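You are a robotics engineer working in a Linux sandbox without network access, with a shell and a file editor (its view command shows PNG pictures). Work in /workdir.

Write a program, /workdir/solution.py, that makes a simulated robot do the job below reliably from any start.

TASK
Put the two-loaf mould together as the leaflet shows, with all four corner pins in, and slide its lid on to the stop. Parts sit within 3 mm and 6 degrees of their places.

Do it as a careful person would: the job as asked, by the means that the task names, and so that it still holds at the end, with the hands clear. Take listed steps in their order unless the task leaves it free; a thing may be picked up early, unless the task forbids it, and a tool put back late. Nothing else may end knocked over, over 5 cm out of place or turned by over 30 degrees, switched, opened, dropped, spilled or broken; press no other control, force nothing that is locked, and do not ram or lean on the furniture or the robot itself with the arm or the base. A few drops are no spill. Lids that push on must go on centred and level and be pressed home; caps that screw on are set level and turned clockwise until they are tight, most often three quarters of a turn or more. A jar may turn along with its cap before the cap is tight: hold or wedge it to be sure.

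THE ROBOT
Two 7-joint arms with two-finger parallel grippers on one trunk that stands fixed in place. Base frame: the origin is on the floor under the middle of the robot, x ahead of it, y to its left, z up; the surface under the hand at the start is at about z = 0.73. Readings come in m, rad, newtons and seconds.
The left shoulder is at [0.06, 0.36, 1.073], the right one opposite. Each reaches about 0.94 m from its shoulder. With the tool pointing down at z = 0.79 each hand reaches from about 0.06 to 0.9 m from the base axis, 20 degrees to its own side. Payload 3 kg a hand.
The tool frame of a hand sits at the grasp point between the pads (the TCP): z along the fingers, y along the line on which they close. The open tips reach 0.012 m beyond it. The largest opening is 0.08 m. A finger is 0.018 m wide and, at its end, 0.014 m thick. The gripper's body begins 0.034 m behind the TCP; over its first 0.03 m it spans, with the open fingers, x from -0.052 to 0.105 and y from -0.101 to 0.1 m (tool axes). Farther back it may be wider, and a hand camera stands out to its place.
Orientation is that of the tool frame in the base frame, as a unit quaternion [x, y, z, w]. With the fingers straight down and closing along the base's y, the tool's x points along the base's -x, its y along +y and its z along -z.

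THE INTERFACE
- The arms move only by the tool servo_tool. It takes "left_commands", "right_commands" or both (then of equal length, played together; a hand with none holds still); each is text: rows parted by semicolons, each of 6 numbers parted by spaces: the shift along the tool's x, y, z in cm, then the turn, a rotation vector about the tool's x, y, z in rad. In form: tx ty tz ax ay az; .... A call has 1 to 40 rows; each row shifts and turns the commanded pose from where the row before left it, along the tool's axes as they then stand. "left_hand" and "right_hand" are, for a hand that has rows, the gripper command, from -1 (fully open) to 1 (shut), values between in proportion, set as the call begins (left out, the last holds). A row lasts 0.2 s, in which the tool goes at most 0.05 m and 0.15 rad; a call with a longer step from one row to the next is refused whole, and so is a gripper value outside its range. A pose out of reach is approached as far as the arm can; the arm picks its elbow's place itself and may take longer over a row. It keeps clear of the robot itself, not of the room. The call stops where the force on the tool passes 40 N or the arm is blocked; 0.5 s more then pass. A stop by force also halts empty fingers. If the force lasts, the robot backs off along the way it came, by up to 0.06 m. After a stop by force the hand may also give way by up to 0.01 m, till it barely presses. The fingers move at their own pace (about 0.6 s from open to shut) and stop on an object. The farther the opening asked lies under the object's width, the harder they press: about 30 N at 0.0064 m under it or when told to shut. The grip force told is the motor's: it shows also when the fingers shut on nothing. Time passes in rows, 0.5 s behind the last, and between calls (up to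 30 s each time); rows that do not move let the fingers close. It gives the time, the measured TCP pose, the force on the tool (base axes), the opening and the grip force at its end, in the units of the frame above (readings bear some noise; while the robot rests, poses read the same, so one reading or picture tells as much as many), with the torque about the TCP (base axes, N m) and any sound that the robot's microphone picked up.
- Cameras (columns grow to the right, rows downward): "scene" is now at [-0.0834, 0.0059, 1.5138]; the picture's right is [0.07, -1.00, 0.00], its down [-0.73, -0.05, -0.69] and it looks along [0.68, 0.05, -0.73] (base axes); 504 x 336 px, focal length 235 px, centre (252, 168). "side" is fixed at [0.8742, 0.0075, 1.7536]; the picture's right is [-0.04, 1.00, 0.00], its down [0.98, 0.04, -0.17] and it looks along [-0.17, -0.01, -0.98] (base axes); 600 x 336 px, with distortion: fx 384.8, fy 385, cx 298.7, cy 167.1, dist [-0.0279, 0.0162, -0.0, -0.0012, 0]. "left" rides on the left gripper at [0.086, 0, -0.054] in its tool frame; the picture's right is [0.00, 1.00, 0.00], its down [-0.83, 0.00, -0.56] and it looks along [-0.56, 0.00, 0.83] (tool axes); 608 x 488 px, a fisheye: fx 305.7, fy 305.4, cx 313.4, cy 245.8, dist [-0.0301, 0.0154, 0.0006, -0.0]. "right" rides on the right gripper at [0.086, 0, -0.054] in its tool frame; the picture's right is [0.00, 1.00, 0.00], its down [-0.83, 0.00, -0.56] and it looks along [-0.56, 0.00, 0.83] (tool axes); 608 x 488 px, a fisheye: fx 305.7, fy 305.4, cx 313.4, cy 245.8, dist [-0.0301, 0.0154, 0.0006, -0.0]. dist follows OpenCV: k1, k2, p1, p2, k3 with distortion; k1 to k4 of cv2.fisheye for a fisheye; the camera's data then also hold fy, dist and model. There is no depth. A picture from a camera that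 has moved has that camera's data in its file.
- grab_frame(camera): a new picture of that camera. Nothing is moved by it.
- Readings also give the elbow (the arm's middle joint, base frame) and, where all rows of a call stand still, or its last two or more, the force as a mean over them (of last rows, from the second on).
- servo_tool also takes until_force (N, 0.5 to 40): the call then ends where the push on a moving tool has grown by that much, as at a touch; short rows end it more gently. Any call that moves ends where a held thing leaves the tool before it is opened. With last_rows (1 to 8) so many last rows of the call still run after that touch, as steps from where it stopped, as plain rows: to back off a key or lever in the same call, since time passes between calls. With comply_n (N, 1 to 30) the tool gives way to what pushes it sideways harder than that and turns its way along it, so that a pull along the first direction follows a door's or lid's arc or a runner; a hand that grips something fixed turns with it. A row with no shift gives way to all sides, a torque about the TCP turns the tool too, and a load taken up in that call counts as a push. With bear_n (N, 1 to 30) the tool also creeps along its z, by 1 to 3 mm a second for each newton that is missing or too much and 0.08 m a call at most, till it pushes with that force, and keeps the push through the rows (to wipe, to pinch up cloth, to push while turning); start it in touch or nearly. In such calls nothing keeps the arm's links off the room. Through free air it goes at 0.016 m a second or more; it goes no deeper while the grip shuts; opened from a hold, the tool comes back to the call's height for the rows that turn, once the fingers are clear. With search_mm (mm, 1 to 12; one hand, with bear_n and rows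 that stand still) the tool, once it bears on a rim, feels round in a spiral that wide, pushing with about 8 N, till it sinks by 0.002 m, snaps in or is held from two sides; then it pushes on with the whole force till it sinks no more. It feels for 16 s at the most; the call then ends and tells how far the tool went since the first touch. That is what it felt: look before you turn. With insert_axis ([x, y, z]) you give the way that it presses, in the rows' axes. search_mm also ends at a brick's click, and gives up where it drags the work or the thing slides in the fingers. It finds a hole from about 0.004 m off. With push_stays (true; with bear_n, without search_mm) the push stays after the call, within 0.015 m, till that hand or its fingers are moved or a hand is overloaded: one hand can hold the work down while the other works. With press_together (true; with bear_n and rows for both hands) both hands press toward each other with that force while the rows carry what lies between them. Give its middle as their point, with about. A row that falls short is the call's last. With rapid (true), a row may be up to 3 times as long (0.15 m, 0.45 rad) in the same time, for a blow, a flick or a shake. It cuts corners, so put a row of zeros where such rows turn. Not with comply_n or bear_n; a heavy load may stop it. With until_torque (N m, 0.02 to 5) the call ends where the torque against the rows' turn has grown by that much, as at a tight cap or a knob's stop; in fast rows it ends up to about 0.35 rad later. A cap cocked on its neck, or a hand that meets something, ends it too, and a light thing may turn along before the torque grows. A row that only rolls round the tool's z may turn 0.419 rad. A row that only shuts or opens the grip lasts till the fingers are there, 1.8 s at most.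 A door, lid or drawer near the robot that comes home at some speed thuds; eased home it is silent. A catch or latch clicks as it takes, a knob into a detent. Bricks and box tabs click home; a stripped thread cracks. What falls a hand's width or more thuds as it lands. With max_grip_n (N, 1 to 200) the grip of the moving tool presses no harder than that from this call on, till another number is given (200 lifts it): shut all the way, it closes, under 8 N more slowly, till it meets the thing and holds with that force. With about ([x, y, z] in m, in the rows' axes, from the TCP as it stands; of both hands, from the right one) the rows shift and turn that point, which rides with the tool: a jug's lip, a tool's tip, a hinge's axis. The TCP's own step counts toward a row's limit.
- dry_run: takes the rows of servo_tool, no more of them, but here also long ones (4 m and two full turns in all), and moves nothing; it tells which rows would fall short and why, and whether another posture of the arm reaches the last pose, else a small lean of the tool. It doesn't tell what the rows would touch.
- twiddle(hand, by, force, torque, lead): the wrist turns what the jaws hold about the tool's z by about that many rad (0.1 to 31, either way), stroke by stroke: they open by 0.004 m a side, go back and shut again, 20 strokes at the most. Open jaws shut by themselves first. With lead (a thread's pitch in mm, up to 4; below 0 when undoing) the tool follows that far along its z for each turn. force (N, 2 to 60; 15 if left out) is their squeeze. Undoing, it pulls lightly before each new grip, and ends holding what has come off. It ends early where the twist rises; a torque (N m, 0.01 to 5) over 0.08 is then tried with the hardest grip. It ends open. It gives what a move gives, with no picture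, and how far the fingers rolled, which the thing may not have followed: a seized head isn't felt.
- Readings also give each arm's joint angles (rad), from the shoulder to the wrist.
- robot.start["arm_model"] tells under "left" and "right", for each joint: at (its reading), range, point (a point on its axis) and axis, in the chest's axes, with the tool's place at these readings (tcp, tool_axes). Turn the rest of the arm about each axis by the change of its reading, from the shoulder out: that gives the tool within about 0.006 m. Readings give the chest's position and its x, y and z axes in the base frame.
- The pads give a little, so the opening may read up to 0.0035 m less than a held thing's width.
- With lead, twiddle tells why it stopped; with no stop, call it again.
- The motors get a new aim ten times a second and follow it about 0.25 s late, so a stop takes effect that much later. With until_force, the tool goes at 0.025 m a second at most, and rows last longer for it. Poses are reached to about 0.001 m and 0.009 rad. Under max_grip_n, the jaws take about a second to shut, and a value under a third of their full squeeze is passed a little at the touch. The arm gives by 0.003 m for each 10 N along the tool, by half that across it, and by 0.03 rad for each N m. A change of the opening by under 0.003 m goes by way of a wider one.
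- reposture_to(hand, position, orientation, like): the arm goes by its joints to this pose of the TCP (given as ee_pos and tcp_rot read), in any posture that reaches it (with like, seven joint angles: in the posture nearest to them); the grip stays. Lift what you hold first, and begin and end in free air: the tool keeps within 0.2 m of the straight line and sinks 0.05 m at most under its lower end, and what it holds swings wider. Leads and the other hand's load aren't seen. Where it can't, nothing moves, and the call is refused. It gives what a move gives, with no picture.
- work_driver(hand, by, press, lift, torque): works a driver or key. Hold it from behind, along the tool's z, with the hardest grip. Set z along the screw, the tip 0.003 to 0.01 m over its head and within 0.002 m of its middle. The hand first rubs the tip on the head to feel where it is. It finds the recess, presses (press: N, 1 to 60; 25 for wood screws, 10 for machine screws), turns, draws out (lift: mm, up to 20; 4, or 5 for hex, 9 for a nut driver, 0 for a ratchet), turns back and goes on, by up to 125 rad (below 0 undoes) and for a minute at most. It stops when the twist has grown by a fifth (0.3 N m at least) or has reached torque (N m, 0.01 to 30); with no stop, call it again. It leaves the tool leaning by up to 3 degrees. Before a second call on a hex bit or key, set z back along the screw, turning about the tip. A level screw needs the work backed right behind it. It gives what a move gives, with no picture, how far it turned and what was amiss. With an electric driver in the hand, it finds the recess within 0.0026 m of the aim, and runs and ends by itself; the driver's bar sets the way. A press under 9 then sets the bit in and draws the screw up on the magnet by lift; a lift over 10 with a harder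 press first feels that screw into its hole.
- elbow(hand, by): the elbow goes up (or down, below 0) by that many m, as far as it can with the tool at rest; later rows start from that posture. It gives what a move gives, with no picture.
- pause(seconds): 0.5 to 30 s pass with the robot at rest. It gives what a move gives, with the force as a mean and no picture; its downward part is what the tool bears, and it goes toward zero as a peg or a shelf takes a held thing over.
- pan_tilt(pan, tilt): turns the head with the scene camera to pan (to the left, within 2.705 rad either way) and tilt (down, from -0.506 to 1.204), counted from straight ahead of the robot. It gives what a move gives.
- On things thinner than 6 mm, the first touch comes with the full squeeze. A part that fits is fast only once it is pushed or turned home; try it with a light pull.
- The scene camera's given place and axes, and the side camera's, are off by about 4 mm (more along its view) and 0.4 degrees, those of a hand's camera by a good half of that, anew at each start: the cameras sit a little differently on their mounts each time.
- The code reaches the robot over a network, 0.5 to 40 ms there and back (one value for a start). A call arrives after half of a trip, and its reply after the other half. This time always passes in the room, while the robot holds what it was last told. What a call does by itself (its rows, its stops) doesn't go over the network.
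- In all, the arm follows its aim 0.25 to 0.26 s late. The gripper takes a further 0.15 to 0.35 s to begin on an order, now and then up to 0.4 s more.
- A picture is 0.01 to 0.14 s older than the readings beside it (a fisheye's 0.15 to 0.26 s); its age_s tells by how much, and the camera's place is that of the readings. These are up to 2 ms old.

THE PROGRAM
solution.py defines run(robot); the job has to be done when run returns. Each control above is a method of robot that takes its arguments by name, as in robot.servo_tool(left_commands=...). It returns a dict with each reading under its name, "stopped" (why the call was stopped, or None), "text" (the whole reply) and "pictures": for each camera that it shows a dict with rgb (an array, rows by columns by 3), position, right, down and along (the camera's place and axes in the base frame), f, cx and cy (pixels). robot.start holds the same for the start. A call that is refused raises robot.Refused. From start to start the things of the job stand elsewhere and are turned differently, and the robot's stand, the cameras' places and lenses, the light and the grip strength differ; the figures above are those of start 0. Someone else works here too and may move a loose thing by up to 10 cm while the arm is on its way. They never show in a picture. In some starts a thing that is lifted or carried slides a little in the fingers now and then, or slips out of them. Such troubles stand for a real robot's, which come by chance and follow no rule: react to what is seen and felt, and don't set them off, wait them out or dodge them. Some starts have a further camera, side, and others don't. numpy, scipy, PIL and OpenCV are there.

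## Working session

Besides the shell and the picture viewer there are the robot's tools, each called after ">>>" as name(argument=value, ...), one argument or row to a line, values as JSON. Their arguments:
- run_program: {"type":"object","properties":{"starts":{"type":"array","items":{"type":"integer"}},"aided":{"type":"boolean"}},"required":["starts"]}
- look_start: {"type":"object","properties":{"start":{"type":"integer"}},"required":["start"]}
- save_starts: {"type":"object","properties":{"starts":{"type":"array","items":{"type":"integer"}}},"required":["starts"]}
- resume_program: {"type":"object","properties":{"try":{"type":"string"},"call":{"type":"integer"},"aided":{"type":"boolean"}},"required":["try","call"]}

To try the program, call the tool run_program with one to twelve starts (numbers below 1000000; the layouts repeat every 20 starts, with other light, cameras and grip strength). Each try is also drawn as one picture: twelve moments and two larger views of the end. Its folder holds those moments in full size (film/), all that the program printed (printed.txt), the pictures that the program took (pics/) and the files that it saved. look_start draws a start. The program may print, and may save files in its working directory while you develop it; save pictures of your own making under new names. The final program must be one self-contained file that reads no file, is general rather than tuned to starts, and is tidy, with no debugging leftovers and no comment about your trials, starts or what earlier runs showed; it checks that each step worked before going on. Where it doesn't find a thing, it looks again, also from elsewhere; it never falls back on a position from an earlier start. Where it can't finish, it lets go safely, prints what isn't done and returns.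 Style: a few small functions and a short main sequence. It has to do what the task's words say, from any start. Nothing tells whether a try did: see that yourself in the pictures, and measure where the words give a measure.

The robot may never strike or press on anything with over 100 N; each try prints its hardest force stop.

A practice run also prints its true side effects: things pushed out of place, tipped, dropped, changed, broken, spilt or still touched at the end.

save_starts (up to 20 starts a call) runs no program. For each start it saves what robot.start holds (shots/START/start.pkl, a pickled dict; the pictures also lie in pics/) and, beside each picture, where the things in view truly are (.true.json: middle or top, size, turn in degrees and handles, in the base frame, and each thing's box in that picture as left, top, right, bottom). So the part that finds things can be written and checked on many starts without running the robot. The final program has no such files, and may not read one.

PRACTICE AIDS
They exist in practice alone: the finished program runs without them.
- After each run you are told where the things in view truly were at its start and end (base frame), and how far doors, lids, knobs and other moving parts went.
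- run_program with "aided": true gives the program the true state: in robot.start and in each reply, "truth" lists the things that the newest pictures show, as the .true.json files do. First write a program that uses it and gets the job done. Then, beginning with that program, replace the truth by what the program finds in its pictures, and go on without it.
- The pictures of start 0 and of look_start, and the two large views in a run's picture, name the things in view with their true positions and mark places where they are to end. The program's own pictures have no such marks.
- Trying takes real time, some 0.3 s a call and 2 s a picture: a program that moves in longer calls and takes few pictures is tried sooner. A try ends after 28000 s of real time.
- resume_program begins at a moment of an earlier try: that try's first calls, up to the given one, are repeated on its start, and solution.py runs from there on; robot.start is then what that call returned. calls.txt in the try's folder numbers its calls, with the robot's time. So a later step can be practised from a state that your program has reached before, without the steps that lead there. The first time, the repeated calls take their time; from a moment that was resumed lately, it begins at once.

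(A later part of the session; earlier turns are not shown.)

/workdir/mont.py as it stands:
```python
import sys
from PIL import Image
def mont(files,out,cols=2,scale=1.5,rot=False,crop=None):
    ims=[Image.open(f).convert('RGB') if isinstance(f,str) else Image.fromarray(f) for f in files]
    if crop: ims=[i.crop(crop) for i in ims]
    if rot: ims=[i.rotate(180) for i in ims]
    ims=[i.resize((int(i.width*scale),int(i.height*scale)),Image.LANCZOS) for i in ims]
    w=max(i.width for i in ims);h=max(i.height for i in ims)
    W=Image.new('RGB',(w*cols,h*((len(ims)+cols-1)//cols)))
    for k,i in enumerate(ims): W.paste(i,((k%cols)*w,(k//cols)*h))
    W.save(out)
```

>>> run_program(
  starts=[129,130,131,132,133,134,135,136,137,138,139,188],
)

```text
start 129: the program ran to its end; ended at 503 s after 285 calls; force stops 0; side effects: none; picture: runs/033_start129/film.png
truly, at the start (base frame, m): black mould base middle [0.816, -0.075, 0.738], turned -84.0 degrees; black sliding lid middle [0.63, -0.051, 0.747], turned -93.0 degrees; long mould side middle [0.746, 0.208, 0.776], turned 12.0 degrees; short mould end middle [0.669, 0.121, 0.775], turned 12.0 degrees; long mould side middle [0.738, 0.251, 0.776], turned 12.0 degrees; short mould end middle [0.853, 0.159, 0.775], turned 12.0 degrees; copper divider middle [0.759, 0.148, 0.769], turned 12.0 degrees; brass corner pin middle [0.719, -0.298, 0.771], turned -78.0 degrees; brass corner pin middle [0.763, -0.289, 0.771], turned -78.0 degrees; brass corner pin middle [0.807, -0.28, 0.771], turned -78.0 degrees; brass corner pin middle [0.851, -0.271, 0.771], turned -78.0 degrees; pin holder middle [0.785, -0.285, 0.752], turned 12.0 degrees; white nozzle middle [0.657, 0.535, 0.75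], turned -90.0 degrees; white nozzle middle [0.657, 0.48, 0.75], turned -90.0 degrees; steel barrel middle [0.78, 0.925, 0.776], turned -90.0 degrees; brass thumb nut middle [0.765, 0.48, 0.75], turned -90.0 degrees
truly, at the end (base frame, m): black mould base middle [0.631, -0.066, 0.738], turned -90.0 degrees; black sliding lid middle [0.631, -0.065, 0.825], turned -90.0 degrees; long mould side middle [0.67, -0.066, 0.776], turned 90.0 degrees; short mould end middle [0.63, 0.048, 0.775], turned 180.0 degrees; long mould side middle [0.592, -0.065, 0.776], turned -90.0 degrees; short mould end middle [0.631, -0.179, 0.775], turned 0.0 degrees; copper divider middle [0.631, -0.066, 0.78], turned 0.0 degrees; brass corner pin middle [0.664, 0.052, 0.77], turned 0.0 degrees; brass corner pin middle [0.597, 0.052, 0.77], turned 0.0 degrees; brass corner pin middle [0.665, -0.183, 0.77], turned 0.0 degrees; brass corner pin middle [0.597, -0.183, 0.77], turned 0.0 degrees; white nozzle middle [0.657, 0.48, 0.75], turned -90.0 degrees; white nozzle middle [0.657, 0.535, 0.75], turned -90.0 degrees; grey clamp plate middle [0.75, 0.406, 0.76], turned 0.0 degrees; red press bar middle [0.75, 0.338, 0.76], turned 0.0 degrees; ribbed drying board middle [0.75, 0.44, 0.742], turned -90.0 degrees

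start 130: the program ran to its end; ended at 518 s after 284 calls; force stops 0; side effects: none; picture: runs/033_start130/film.png
truly, at the start (base frame, m): black mould base middle [0.815, -0.081, 0.738], turned -97.0 degrees; black sliding lid middle [0.647, -0.115, 0.747], turned -94.0 degrees; long mould side middle [0.811, 0.193, 0.776], turned 5.0 degrees; short mould end middle [0.723, 0.116, 0.775], turned 5.0 degrees; long mould side middle [0.808, 0.237, 0.776], turned 5.0 degrees; short mould end middle [0.911, 0.131, 0.775], turned 5.0 degrees; copper divider middle [0.816, 0.131, 0.769], turned 5.0 degrees; brass corner pin middle [0.621, -0.279, 0.771], turned -102.0 degrees; brass corner pin middle [0.665, -0.288, 0.771], turned -102.0 degrees; brass corner pin middle [0.709, -0.297, 0.771], turned -102.0 degrees; brass corner pin middle [0.753, -0.306, 0.771], turned -102.0 degrees; red press bar middle [0.75, 0.338, 0.76], turned 0.0 degrees; pin holder middle [0.687, -0.292, 0.752], turned -12.0 degrees; grey clamp plate middle [0.75, 0.406, 0.76], turned 0.0 degrees; slotted holder middle [0.813, 0.176, 0.745], turned 5.0 degrees; ribbed drying board middle [0.75, 0.44, 0.742], turned -90.0 degrees
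truly, at the end (base frame, m): black mould base middle [0.633, -0.064, 0.738], turned -90.0 degrees; black sliding lid middle [0.635, -0.063, 0.825], turned -90.0 degrees; long mould side middle [0.673, -0.064, 0.776], turned 90.0 degrees; short mould end middle [0.634, 0.049, 0.775], turned 180.0 degrees; long mould side middle [0.595, -0.064, 0.776], turned -90.0 degrees; short mould end middle [0.633, -0.178, 0.775], turned 0.0 degrees; copper divider middle [0.634, -0.064, 0.78], turned 0.0 degrees; brass corner pin middle [0.668, 0.053, 0.77], turned 1.0 degrees; brass corner pin middle [0.6, 0.053, 0.77], turned 0.0 degrees; brass corner pin middle [0.667, -0.181, 0.77], turned -1.0 degrees; brass corner pin middle [0.6, -0.181, 0.77], turned -1.0 degrees; white nozzle middle [0.657, 0.48, 0.75], turned -90.0 degrees; white nozzle middle [0.657, 0.535, 0.75], turned -90.0 degrees; pin holder middle [0.687, -0.293, 0.752], turned -12.0 degrees; grey clamp plate middle [0.75, 0.406, 0.76], turned 0.0 degrees; red press bar middle [0.75, 0.338, 0.76], turned 0.0 degrees

start 131: the program ran to its end; ended at 533 s after 298 calls; force stops 0; side effects: none; picture: runs/033_start131/film.png
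truly, at the start (base frame, m): black mould base middle [0.84, -0.095, 0.738], turned -74.0 degrees; black sliding lid middle [0.643, -0.118, 0.747], turned -81.0 degrees; long mould side middle [0.747, 0.222, 0.776], turned 1.0 degrees; short mould end middle [0.654, 0.15, 0.775], turned 1.0 degrees; long mould side middle [0.746, 0.266, 0.776], turned 1.0 degrees; short mould end middle [0.842, 0.154, 0.775], turned 1.0 degrees; copper divider middle [0.748, 0.16, 0.769], turned 1.0 degrees; brass corner pin middle [0.627, -0.331, 0.771], turned -89.0 degrees; brass corner pin middle [0.672, -0.33, 0.771], turned -89.0 degrees; brass corner pin middle [0.717, -0.33, 0.771], turned -89.0 degrees; brass corner pin middle [0.762, -0.329, 0.771], turned -89.0 degrees; slotted holder middle [0.747, 0.205, 0.745], turned 1.0 degrees; red press bar middle [0.75, 0.338, 0.76], turned 0.0 degrees; pin holder middle [0.695, -0.33, 0.752], turned 1.0 degrees; grey clamp plate middle [0.75, 0.406, 0.76], turned 0.0 degrees; ribbed drying board middle [0.75, 0.44, 0.742], turned -90.0 degrees
truly, at the end (base frame, m): black mould base middle [0.633, -0.055, 0.738], turned -90.0 degrees; black sliding lid middle [0.633, -0.054, 0.825], turned -90.0 degrees; long mould side middle [0.671, -0.055, 0.776], turned 90.0 degrees; short mould end middle [0.633, 0.059, 0.775], turned 180.0 degrees; long mould side middle [0.594, -0.054, 0.776], turned -90.0 degrees; short mould end middle [0.632, -0.168, 0.775], turned 0.0 degrees; copper divider middle [0.633, -0.055, 0.78], turned 0.0 degrees; brass corner pin middle [0.667, 0.063, 0.77], turned 0.0 degrees; brass corner pin middle [0.599, 0.063, 0.77], turned 0.0 degrees; brass corner pin middle [0.666, -0.172, 0.77], turned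 0.0 degrees; brass corner pin middle [0.598, -0.172, 0.77], turned 0.0 degrees; white nozzle middle [0.657, 0.48, 0.75], turned -90.0 degrees; white nozzle middle [0.657, 0.535, 0.75], turned -90.0 degrees; pin holder middle [0.695, -0.33, 0.752], turned 0.0 degrees; grey clamp plate middle [0.75, 0.406, 0.76], turned 0.0 degrees; red press bar middle [0.75, 0.338, 0.76], turned 0.0 degrees

start 132: the program ran to its end; ended at 493 s after 268 calls; force stops 0; side effects: none; picture: runs/033_start132/film.png
truly, at the start (base frame, m): black mould base middle [0.811, -0.075, 0.738], turned -94.0 degrees; black sliding lid middle [0.658, -0.075, 0.747], turned -95.0 degrees; long mould side middle [0.81, 0.218, 0.776], turned 6.0 degrees; short mould end middle [0.723, 0.139, 0.775], turned 6.0 degrees; long mould side middle [0.805, 0.262, 0.776], turned 6.0 degrees; short mould end middle [0.91, 0.158, 0.775], turned 6.0 degrees; copper divider middle [0.816, 0.157, 0.769], turned 6.0 degrees; brass corner pin middle [0.756, -0.279, 0.771], turned -100.0 degrees; brass corner pin middle [0.8, -0.286, 0.771], turned -100.0 degrees; brass corner pin middle [0.845, -0.294, 0.771], turned -100.0 degrees; brass corner pin middle [0.889, -0.301, 0.771], turned -100.0 degrees; red press bar middle [0.75, 0.338, 0.76], turned 0.0 degrees; white nozzle middle [0.657, 0.48, 0.75], turned -90.0 degrees; grey clamp plate middle [0.75, 0.406, 0.76], turned 0.0 degrees; slotted holder middle [0.811, 0.202, 0.745], turned 6.0 degrees; ribbed drying board middle [0.75, 0.44, 0.742], turned -90.0 degrees
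truly, at the end (base frame, m): black mould base middle [0.632, -0.044, 0.738], turned -90.0 degrees; black sliding lid middle [0.631, -0.043, 0.825], turned -90.0 degrees; long mould side middle [0.671, -0.043, 0.776], turned 90.0 degrees; short mould end middle [0.631, 0.07, 0.775], turned -180.0 degrees; long mould side middle [0.593, -0.044, 0.776], turned -90.0 degrees; short mould end middle [0.632, -0.157, 0.775], turned 0.0 degrees; copper divider middle [0.631, -0.044, 0.78], turned 0.0 degrees; brass corner pin middle [0.666, 0.074, 0.77], turned 0.0 degrees; brass corner pin middle [0.598, 0.074, 0.77], turned -1.0 degrees; brass corner pin middle [0.666, -0.161, 0.77], turned 0.0 degrees; brass corner pin middle [0.598, -0.161, 0.77], turned 0.0 degrees; white nozzle middle [0.657, 0.48, 0.75], turned -90.0 degrees; white nozzle middle [0.657, 0.535, 0.75], turned -90.0 degrees; grey clamp plate middle [0.75, 0.406, 0.76], turned 0.0 degrees; red press bar middle [0.75, 0.338, 0.76], turned 0.0 degrees; ribbed drying board middle [0.75, 0.44, 0.742], turned -90.0 degrees

start 133: the program ran to its end; ended at 511 s after 290 calls; force stops 0; side effects: none; picture: runs/033_start133/film.png
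truly, at the start (base frame, m): black mould base middle [0.808, -0.075, 0.738], turned -93.0 degrees; black sliding lid middle [0.643, -0.029, 0.747], turned -83.0 degrees; long mould side middle [0.797, 0.217, 0.776], turned 1.0 degrees; short mould end middle [0.704, 0.145, 0.775], turned 1.0 degrees; long mould side middle [0.797, 0.261, 0.776], turned 1.0 degrees; short mould end middle [0.892, 0.148, 0.775], turned 1.0 degrees; copper divider middle [0.798, 0.155, 0.769], turned 1.0 degrees; brass corner pin middle [0.627, -0.291, 0.771], turned -90.0 degrees; brass corner pin middle [0.672, -0.291, 0.771], turned -90.0 degrees; brass corner pin middle [0.717, -0.291, 0.771], turned -90.0 degrees; brass corner pin middle [0.762, -0.29, 0.771], turned -90.0 degrees; pin holder middle [0.695, -0.291, 0.752], turned 0.0 degrees; red press bar middle [0.75, 0.338, 0.76], turned 0.0 degrees; grey clamp plate middle [0.75, 0.406, 0.76], turned 0.0 degrees; slotted holder middle [0.798, 0.2, 0.745], turned 1.0 degrees; ribbed drying board middle [0.75, 0.44, 0.742], turned -90.0 degrees
truly, at the end (base frame, m): black mould base middle [0.629, -0.034, 0.738], turned -90.0 degrees; black sliding lid middle [0.627, -0.033, 0.825], turned -90.0 degrees; long mould side middle [0.668, -0.033, 0.776], turned 90.0 degrees; short mould end middle [0.629, 0.08, 0.775], turned 180.0 degrees; long mould side middle [0.59, -0.033, 0.776], turned -90.0 degrees; short mould end middle [0.629, -0.147, 0.775], turned 0.0 degrees; copper divider middle [0.628, -0.034, 0.78], turned 0.0 degrees; brass corner pin middle [0.663, 0.084, 0.77], turned 0.0 degrees; brass corner pin middle [0.595, 0.084, 0.77], turned 0.0 degrees; brass corner pin middle [0.663, -0.151, 0.77], turned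 1.0 degrees; brass corner pin middle [0.595, -0.151, 0.77], turned 0.0 degrees; white nozzle middle [0.657, 0.48, 0.75], turned -90.0 degrees; white nozzle middle [0.657, 0.535, 0.75], turned -90.0 degrees; pin holder middle [0.695, -0.291, 0.752], turned 0.0 degrees; grey clamp plate middle [0.75, 0.406, 0.76], turned 0.0 degrees; red press bar middle [0.75, 0.338, 0.76], turned 0.0 degrees

start 134: the program ran to its end; ended at 488 s after 275 calls; force stops 0; side effects: none; picture: runs/033_start134/film.png
truly, at the start (base frame, m): black mould base middle [0.82, -0.08, 0.738], turned -103.0 degrees; black sliding lid middle [0.63, -0.02, 0.747], turned -87.0 degrees; long mould side middle [0.734, 0.226, 0.776], turned -1.0 degrees; short mould end middle [0.639, 0.157, 0.775], turned -1.0 degrees; long mould side middle [0.735, 0.27, 0.776], turned -1.0 degrees; short mould end middle [0.827, 0.155, 0.775], turned -1.0 degrees; copper divider middle [0.733, 0.164, 0.769], turned -1.0 degrees; brass corner pin middle [0.614, -0.292, 0.771], turned -92.0 degrees; brass corner pin middle [0.659, -0.294, 0.771], turned -92.0 degrees; brass corner pin middle [0.704, -0.295, 0.771], turned -92.0 degrees; brass corner pin middle [0.749, -0.297, 0.771], turned -92.0 degrees; red press bar middle [0.75, 0.338, 0.76], turned 0.0 degrees; slotted holder middle [0.734, 0.209, 0.745], turned -1.0 degrees; grey clamp plate middle [0.75, 0.406, 0.76], turned 0.0 degrees; white nozzle middle [0.657, 0.48, 0.75], turned -90.0 degrees; pin holder middle [0.681, -0.294, 0.752], turned -2.0 degrees
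truly, at the end (base frame, m): black mould base middle [0.632, -0.029, 0.738], turned -90.0 degrees; black sliding lid middle [0.717, -0.121, 0.787], turned -90.0 degrees; long mould side middle [0.671, -0.029, 0.776], turned 90.0 degrees; short mould end middle [0.631, 0.085, 0.775], turned -180.0 degrees; long mould side middle [0.593, -0.029, 0.776], turned -90.0 degrees; short mould end middle [0.632, -0.142, 0.775], turned 0.0 degrees; copper divider middle [0.631, -0.028, 0.78], turned 0.0 degrees; brass corner pin middle [0.665, 0.089, 0.77], turned 0.0 degrees; brass corner pin middle [0.597, 0.089, 0.77], turned 1.0 degrees; brass corner pin middle [0.666, -0.146, 0.77], turned 1.0 degrees; brass corner pin middle [0.598, -0.146, 0.77], turned 0.0 degrees; white nozzle middle [0.657, 0.48, 0.75], turned -90.0 degrees; white nozzle middle [0.657, 0.535, 0.75], turned -90.0 degrees; pin holder middle [0.681, -0.295, 0.752], turned -2.0 degrees; grey clamp plate middle [0.75, 0.406, 0.76], turned 0.0 degrees; red press bar middle [0.75, 0.338, 0.76], turned 0.0 degrees
Stopped: the lid was not found. Not in place: lid

start 135: the program ran to its end; ended at 478 s after 271 calls; force stops 0; side effects: none; picture: runs/033_start135/film.png
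truly, at the start (base frame, m): black mould base middle [0.809, -0.084, 0.738], turned -84.0 degrees; black sliding lid middle [0.641, -0.051, 0.747], turned -83.0 degrees; long mould side middle [0.788, 0.203, 0.776], turned -7.0 degrees; short mould end middle [0.686, 0.145, 0.775], turned -7.0 degrees; long mould side middle [0.793, 0.247, 0.776], turned -7.0 degrees; short mould end middle [0.872, 0.122, 0.775], turned -7.0 degrees; copper divider middle [0.78, 0.141, 0.769], turned -7.0 degrees; brass corner pin middle [0.679, -0.328, 0.771], turned -74.0 degrees; brass corner pin middle [0.722, -0.316, 0.771], turned -74.0 degrees; brass corner pin middle [0.766, -0.304, 0.771], turned -74.0 degrees; brass corner pin middle [0.809, -0.292, 0.771], turned -74.0 degrees; pin holder middle [0.744, -0.31, 0.752], turned 16.0 degrees; red press bar middle [0.75, 0.338, 0.76], turned 0.0 degrees; slotted holder middle [0.785, 0.186, 0.745], turned -7.0 degrees; white nozzle middle [0.657, 0.48, 0.75], turned -90.0 degrees; grey clamp plate middle [0.75, 0.406, 0.76], turned 0.0 degrees
truly, at the end (base frame, m): black mould base middle [0.631, -0.068, 0.738], turned -90.0 degrees; black sliding lid middle [0.63, -0.067, 0.825], turned -90.0 degrees; long mould side middle [0.67, -0.068, 0.776], turned 90.0 degrees; short mould end middle [0.631, 0.045, 0.775], turned -180.0 degrees; long mould side middle [0.592, -0.068, 0.776], turned -90.0 degrees; short mould end middle [0.632, -0.182, 0.775], turned 0.0 degrees; copper divider middle [0.631, -0.068, 0.78], turned 0.0 degrees; brass corner pin middle [0.665, 0.05, 0.77], turned 1.0 degrees; brass corner pin middle [0.597, 0.049, 0.77], turned 1.0 degrees; brass corner pin middle [0.666, -0.185, 0.77], turned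 1.0 degrees; brass corner pin middle [0.598, -0.186, 0.77], turned 1.0 degrees; white nozzle middle [0.657, 0.48, 0.75], turned -90.0 degrees; white nozzle middle [0.657, 0.535, 0.75], turned -90.0 degrees; grey clamp plate middle [0.75, 0.406, 0.76], turned 0.0 degrees; red press bar middle [0.75, 0.338, 0.76], turned 0.0 degrees; ribbed drying board middle [0.75, 0.44, 0.742], turned -90.0 degrees

start 136: the program ran to its end; ended at 477 s after 258 calls; force stops 0; side effects: none; picture: runs/033_start136/film.png
truly, at the start (base frame, m): black mould base middle [0.81, -0.072, 0.738], turned -95.0 degrees; black sliding lid middle [0.657, -0.1, 0.747], turned -89.0 degrees; long mould side middle [0.782, 0.204, 0.776], turned -5.0 degrees; short mould end middle [0.683, 0.142, 0.775], turned -5.0 degrees; long mould side middle [0.786, 0.248, 0.776], turned -5.0 degrees; short mould end middle [0.87, 0.127, 0.775], turned -5.0 degrees; copper divider middle [0.777, 0.143, 0.769], turned -5.0 degrees; brass corner pin middle [0.756, -0.265, 0.771], turned -92.0 degrees; brass corner pin middle [0.801, -0.266, 0.771], turned -92.0 degrees; brass corner pin middle [0.846, -0.267, 0.771], turned -92.0 degrees; brass corner pin middle [0.891, -0.268, 0.771], turned -92.0 degrees; pin holder middle [0.824, -0.267, 0.752], turned -2.0 degrees; slotted holder middle [0.781, 0.188, 0.745], turned -5.0 degrees; red press bar middle [0.75, 0.338, 0.76], turned 0.0 degrees
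truly, at the end (base frame, m): black mould base middle [0.632, -0.054, 0.738], turned -90.0 degrees; black sliding lid middle [0.634, -0.053, 0.825], turned -90.0 degrees; long mould side middle [0.672, -0.054, 0.776], turned 90.0 degrees; short mould end middle [0.633, 0.059, 0.775], turned -180.0 degrees; long mould side middle [0.594, -0.054, 0.776], turned -90.0 degrees; short mould end middle [0.633, -0.168, 0.775], turned 0.0 degrees; copper divider middle [0.632, -0.054, 0.78], turned 0.0 degrees; brass corner pin middle [0.667, 0.063, 0.77], turned 0.0 degrees; brass corner pin middle [0.599, 0.064, 0.77], turned 0.0 degrees; brass corner pin middle [0.667, -0.172, 0.77], turned 0.0 degrees; brass corner pin middle [0.599, -0.172, 0.77], turned -1.0 degrees; white nozzle middle [0.657, 0.48, 0.75], turned -90.0 degrees; white nozzle middle [0.657, 0.535, 0.75], turned -90.0 degrees; grey clamp plate middle [0.75, 0.406, 0.76], turned 0.0 degrees; red press bar middle [0.75, 0.338, 0.76], turned 0.0 degrees; ribbed drying board middle [0.75, 0.44, 0.742], turned -90.0 degrees

start 137: the program ran to its end; ended at 537 s after 309 calls; force stops 0; side effects: none; picture: runs/033_start137/film.png
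truly, at the start (base frame, m): black mould base middle [0.83, -0.083, 0.738], turned -89.0 degrees; black sliding lid middle [0.632, -0.04, 0.747], turned -94.0 degrees; long mould side middle [0.753, 0.22, 0.776], turned -7.0 degrees; short mould end middle [0.651, 0.162, 0.775], turned -7.0 degrees; long mould side middle [0.759, 0.263, 0.776], turned -7.0 degrees; short mould end middle [0.838, 0.138, 0.775], turned -7.0 degrees; copper divider middle [0.746, 0.158, 0.769], turned -7.0 degrees; brass corner pin middle [0.672, -0.327, 0.771], turned -92.0 degrees; brass corner pin middle [0.717, -0.329, 0.771], turned -92.0 degrees; brass corner pin middle [0.762, -0.331, 0.771], turned -92.0 degrees; brass corner pin middle [0.807, -0.332, 0.771], turned -92.0 degrees; pin holder middle [0.74, -0.33, 0.752], turned -2.0 degrees; red press bar middle [0.75, 0.338, 0.76], turned 0.0 degrees; slotted holder middle [0.751, 0.203, 0.745], turned -7.0 degrees; grey clamp plate middle [0.75, 0.406, 0.76], turned 0.0 degrees; white nozzle middle [0.657, 0.48, 0.75], turned -90.0 degrees
truly, at the end (base frame, m): black mould base middle [0.633, -0.048, 0.738], turned -90.0 degrees; black sliding lid middle [0.632, -0.047, 0.825], turned -90.0 degrees; long mould side middle [0.672, -0.047, 0.776], turned 90.0 degrees; short mould end middle [0.632, 0.066, 0.775], turned -180.0 degrees; long mould side middle [0.594, -0.048, 0.776], turned -90.0 degrees; short mould end middle [0.633, -0.161, 0.775], turned 0.0 degrees; copper divider middle [0.633, -0.048, 0.78], turned 0.0 degrees; brass corner pin middle [0.666, 0.07, 0.77], turned 1.0 degrees; brass corner pin middle [0.599, 0.069, 0.77], turned 1.0 degrees; brass corner pin middle [0.667, -0.165, 0.77], turned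 0.0 degrees; brass corner pin middle [0.6, -0.165, 0.77], turned 0.0 degrees; white nozzle middle [0.657, 0.48, 0.75], turned -90.0 degrees; white nozzle middle [0.657, 0.535, 0.75], turned -90.0 degrees; grey clamp plate middle [0.75, 0.406, 0.76], turned 0.0 degrees; red press bar middle [0.75, 0.338, 0.76], turned 0.0 degrees; pin holder middle [0.74, -0.33, 0.752], turned -2.0 degrees

start 138: the program ran to its end; ended at 560 s after 313 calls; force stops 0; side effects: none; picture: runs/033_start138/film.png
truly, at the start (base frame, m): black mould base middle [0.837, -0.052, 0.738], turned -90.0 degrees; black sliding lid middle [0.656, -0.032, 0.747], turned -107.0 degrees; long mould side middle [0.737, 0.216, 0.776], turned -4.0 degrees; short mould end middle [0.638, 0.152, 0.775], turned -4.0 degrees; long mould side middle [0.74, 0.26, 0.776], turned -4.0 degrees; short mould end middle [0.826, 0.14, 0.775], turned -4.0 degrees; copper divider middle [0.733, 0.154, 0.769], turned -4.0 degrees; brass corner pin middle [0.672, -0.292, 0.771], turned -82.0 degrees; brass corner pin middle [0.716, -0.286, 0.771], turned -82.0 degrees; brass corner pin middle [0.761, -0.28, 0.771], turned -82.0 degrees; brass corner pin middle [0.806, -0.274, 0.771], turned -82.0 degrees; red press bar middle [0.75, 0.338, 0.76], turned 0.0 degrees; slotted holder middle [0.736, 0.199, 0.745], turned -4.0 degrees; grey clamp plate middle [0.75, 0.406, 0.76], turned 0.0 degrees; white nozzle middle [0.657, 0.48, 0.75], turned -90.0 degrees; ribbed drying board middle [0.75, 0.44, 0.742], turned -90.0 degrees
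truly, at the end (base frame, m): black mould base middle [0.632, -0.045, 0.738], turned -90.0 degrees; black sliding lid middle [0.63, -0.044, 0.825], turned -90.0 degrees; long mould side middle [0.671, -0.045, 0.776], turned 90.0 degrees; short mould end middle [0.632, 0.068, 0.775], turned -180.0 degrees; long mould side middle [0.593, -0.045, 0.776], turned -90.0 degrees; short mould end middle [0.632, -0.159, 0.775], turned 0.0 degrees; copper divider middle [0.631, -0.045, 0.78], turned 0.0 degrees; brass corner pin middle [0.665, 0.072, 0.77], turned 0.0 degrees; brass corner pin middle [0.598, 0.072, 0.77], turned 0.0 degrees; brass corner pin middle [0.666, -0.162, 0.77], turned 1.0 degrees; brass corner pin middle [0.598, -0.163, 0.77], turned 0.0 degrees; white nozzle middle [0.657, 0.48, 0.75], turned -90.0 degrees; white nozzle middle [0.657, 0.535, 0.75], turned -90.0 degrees; grey clamp plate middle [0.75, 0.406, 0.76], turned 0.0 degrees; red press bar middle [0.75, 0.338, 0.76], turned 0.0 degrees; ribbed drying board middle [0.75, 0.44, 0.742], turned -90.0 degrees

start 139: the program ran to its end; ended at 525 s after 302 calls; force stops 0; side effects: none; picture: runs/033_start139/film.png
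truly, at the start (base frame, m): black mould base middle [0.833, -0.086, 0.738], turned -71.0 degrees; black sliding lid middle [0.655, -0.095, 0.747], turned -84.0 degrees; long mould side middle [0.721, 0.216, 0.776], turned -4.0 degrees; short mould end middle [0.622, 0.152, 0.775], turned -4.0 degrees; long mould side middle [0.724, 0.26, 0.776], turned -4.0 degrees; short mould end middle [0.81, 0.139, 0.775], turned -4.0 degrees; copper divider middle [0.717, 0.154, 0.769], turned -4.0 degrees; brass corner pin middle [0.663, -0.322, 0.771], turned -92.0 degrees; brass corner pin middle [0.708, -0.323, 0.771], turned -92.0 degrees; brass corner pin middle [0.753, -0.325, 0.771], turned -92.0 degrees; brass corner pin middle [0.798, -0.327, 0.771], turned -92.0 degrees; slotted holder middle [0.72, 0.199, 0.745], turned -4.0 degrees; red press bar middle [0.75, 0.338, 0.76], turned 0.0 degrees; grey clamp plate middle [0.75, 0.406, 0.76], turned 0.0 degrees; white nozzle middle [0.657, 0.48, 0.75], turned -90.0 degrees; ribbed drying board middle [0.75, 0.44, 0.742], turned -90.0 degrees
truly, at the end (base frame, m): black mould base middle [0.631, -0.048, 0.738], turned -90.0 degrees; black sliding lid middle [0.631, -0.047, 0.825], turned -90.0 degrees; long mould side middle [0.67, -0.048, 0.776], turned 90.0 degrees; short mould end middle [0.631, 0.065, 0.775], turned 180.0 degrees; long mould side middle [0.592, -0.048, 0.776], turned -90.0 degrees; short mould end middle [0.631, -0.161, 0.775], turned 0.0 degrees; copper divider middle [0.631, -0.048, 0.78], turned 0.0 degrees; brass corner pin middle [0.665, 0.069, 0.77], turned 0.0 degrees; brass corner pin middle [0.598, 0.07, 0.77], turned 0.0 degrees; brass corner pin middle [0.665, -0.166, 0.77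], turned 0.0 degrees; brass corner pin middle [0.597, -0.165, 0.77], turned -1.0 degrees; white nozzle middle [0.657, 0.48, 0.75], turned -90.0 degrees; white nozzle middle [0.657, 0.535, 0.75], turned -90.0 degrees; grey clamp plate middle [0.75, 0.406, 0.76], turned 0.0 degrees; pin holder middle [0.73, -0.325, 0.752], turned -3.0 degrees; red press bar middle [0.75, 0.338, 0.76], turned 0.0 degrees

start 188: the program ran to its end; ended at 559 s after 315 calls; force stops 0; side effects: none; picture: runs/033_start188/film.png
truly, at the start (base frame, m): black mould base middle [0.846, -0.087, 0.738], turned -83.0 degrees; black sliding lid middle [0.692, -0.009, 0.747], turned -92.0 degrees; long mould side middle [0.714, 0.227, 0.776], turned 3.0 degrees; short mould end middle [0.624, 0.153, 0.775], turned 3.0 degrees; long mould side middle [0.712, 0.271, 0.776], turned 3.0 degrees; short mould end middle [0.812, 0.162, 0.775], turned 3.0 degrees; copper divider middle [0.717, 0.166, 0.769], turned 3.0 degrees; brass corner pin middle [0.601, -0.29, 0.771], turned -69.0 degrees; brass corner pin middle [0.643, -0.274, 0.771], turned -69.0 degrees; brass corner pin middle [0.685, -0.257, 0.771], turned -69.0 degrees; brass corner pin middle [0.727, -0.241, 0.771], turned -69.0 degrees; pin holder middle [0.664, -0.266, 0.752], turned 21.0 degrees; slotted holder middle [0.715, 0.21, 0.745], turned 3.0 degrees; red press bar middle [0.75, 0.338, 0.76], turned 0.0 degrees; grey clamp plate middle [0.75, 0.406, 0.76], turned 0.0 degrees; white nozzle middle [0.657, 0.48, 0.75], turned -90.0 degrees
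truly, at the end (base frame, m): black mould base middle [0.632, -0.033, 0.738], turned -90.0 degrees; black sliding lid middle [0.631, -0.032, 0.825], turned -90.0 degrees; long mould side middle [0.67, -0.033, 0.776], turned 90.0 degrees; short mould end middle [0.632, 0.08, 0.775], turned 179.0 degrees; long mould side middle [0.593, -0.032, 0.776], turned -90.0 degrees; short mould end middle [0.631, -0.146, 0.775], turned 0.0 degrees; copper divider middle [0.631, -0.033, 0.78], turned 0.0 degrees; brass corner pin middle [0.666, 0.084, 0.77], turned 0.0 degrees; brass corner pin middle [0.599, 0.085, 0.77], turned -1.0 degrees; brass corner pin middle [0.665, -0.151, 0.77], turned -1.0 degrees; brass corner pin middle [0.597, -0.15, 0.77], turned 0.0 degrees; white nozzle middle [0.657, 0.48, 0.75], turned -90.0 degrees; pin holder middle [0.665, -0.3, 0.752], turned 21.0 degrees; white nozzle middle [0.657, 0.535, 0.75], turned -90.0 degrees; grey clamp plate middle [0.75, 0.406, 0.76], turned 0.0 degrees; red press bar middle [0.75, 0.338, 0.76], turned 0.0 degrees
```

```bash
cd /workdir; tail -26 runs/033_start134/calls.txt | tr '\n' ';'; python3 -c "
from mont import mont;import glob
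F=sorted(glob.glob('runs/033_start134/pics/*right.png'))[-6:];print(F)
mont(F,'o.png',3,0.85,None)"
```

```text
250 446.3 s servo_tool;251 447.6 s servo_tool;252 448.9 s pause;253 449.0 s grab_frame;254 454.4 s servo_tool;255 455.8 s pause;256 455.8 s grab_frame;257 457.6 s servo_tool;258 458.9 s pause;259 458.9 s grab_frame;260 464.6 s servo_tool;261 468.6 s servo_tool;262 469.4 s servo_tool;263 470.7 s servo_tool;264 472.1 s pause;265 472.1 s grab_frame;266 477.6 s servo_tool;267 478.9 s pause;268 479.0 s grab_frame;269 480.8 s servo_tool;270 482.1 s pause;271 482.1 s grab_frame;272 484.1 s servo_tool;273 485.4 s pause;274 485.4 s grab_frame;275 488.2 s servo_tool;['runs/033_start134/pics/297_right.png', 'runs/033_start134/pics/300_right.png', 'runs/033_start134/pics/307_right.png', 'runs/033_start134/pics/310_right.png', 'runs/033_start134/pics/313_right.png', 'runs/033_start134/pics/316_right.png']
```

View /workdir/o.png

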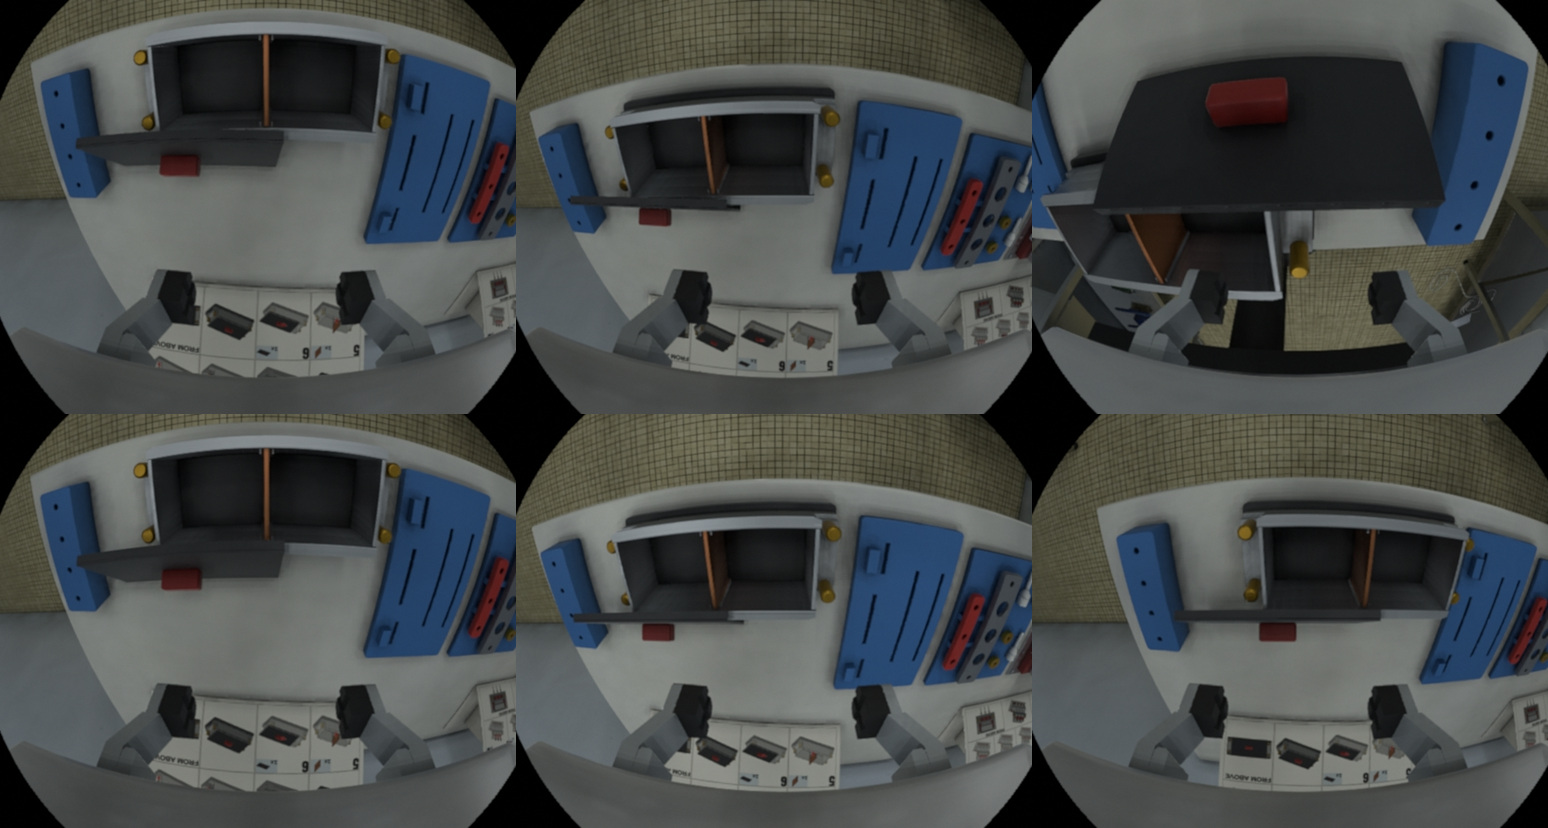

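```bash
cd /workdir && md5sum solution.py && wc -l solution.py && python3 -c "import ast;ast.parse(open('solution.py').read());print('parses')" && grep -nE "truth|open\(|pickle|imwrite|imread|np\.load|np\.save|start [0-9]|trial|debug" solution.py; grep -n "^import\|^from" solution.py; awk 'length>120' solution.py | wc -l; tail -60 solution.py; ls -d */ | head -50
```

```text
d0b1ab0481e0aff9d191d32785ba1d12  solution.py
1076 solution.py
parses
7:from contextlib import suppress
8:from itertools import product
10:import cv2
11:import numpy as np
12:from scipy.spatial.transform import Rotation
0
        if lid.bearer is None:
            hold_lid_aside()
        set_down(bench, lid)
        locate(bench, 'left', lid)
        require(distance(lid.pose, lid.home.pose) < 12, 'the lid does not lie behind the base')

    rig, lid, target, behind = bench.rig, bench.lid, working_place(bench), frame(0, 130, -8)
    if bench.block.corners()[:, 1].max() > bench.base.corners()[:, 1].min():     # the base would brush the holder
        persist(lambda: draw_holder(bench), lambda: rise(rig, 'right', 30))
        park(rig, 'right')
    lid.home.pose = lid.pose
    persist(hold_lid_aside, lambda: recover(bench, 'left', lid))
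    persist(lambda: draw_base(bench, target), lambda: rise(rig, 'right', 30))
    park(rig, 'right')
    lid.home.pose = bench.base.pose @ behind
    persist(lay_lid_behind, lambda: recover(bench, 'left', lid))


def install(bench, part):
    """Takes a part to its seat in the mould, till a picture shows it there."""
    def attempt():
        if part.in_place():
            return
        if part.shape is LYING_PIN:
            stand_up(bench, part)
        if part.bearer != part.hand:
            pick(bench, part.hand, part, part.grasp, part.seat.place())
        hold_over(bench, part, part.seat)
        (slide_on if part is bench.lid else push_in)(bench.rig, part, part.seat)
        let_go(bench.rig, part, part.seat)
        bench.sight(locate(bench, part.hand, bench.base), part, part.seat)
        require(part.in_place(), f'the {part.name} does not sit in its place')

    park(bench.rig, HANDS[part.hand == 'left'])
    persist(attempt, lambda: recover(bench, part.hand, part))


def withdraw(bench):
    """Takes the hands away from the work, an empty one first; the other puts back what it still holds."""
    rig = bench.rig
    held = {part.bearer: part for part in bench.parts if part.bearer in HANDS and rig.holds(part.bearer, part.width)}
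    for hand in sorted(HANDS, key=lambda hand: hand in held):
        with suppress(Trouble, rig.robot.Refused):
            if hand in held:
                set_down(bench, held[hand])
            park(rig, hand)


def run(robot):
    bench = Bench(robot)
    try:
        survey(bench, 'right', -170, {bench.base: (16, -90), bench.lid: (8, -90), bench.block: (0, 0)})
        park(bench.rig, 'right')
        survey(bench, 'left', 140, {bench.rack: (0, 0)})
        make_room(bench)
        for part in bench.parts:
            install(bench, part)
    except (Trouble, robot.Refused) as trouble:
        print(f'Stopped: {trouble}. Not in place:', ', '.join(p.name for p in bench.parts if not p.in_place()))
    withdraw(bench)
__pycache__/
pics/
runs/
shots/
src/
src_012/
src_015/
src_018/
src_020/
src_021pre/
src_024/
src_025/
src_029/
src_030/
src_031/
src_032/
start0/
v/
```

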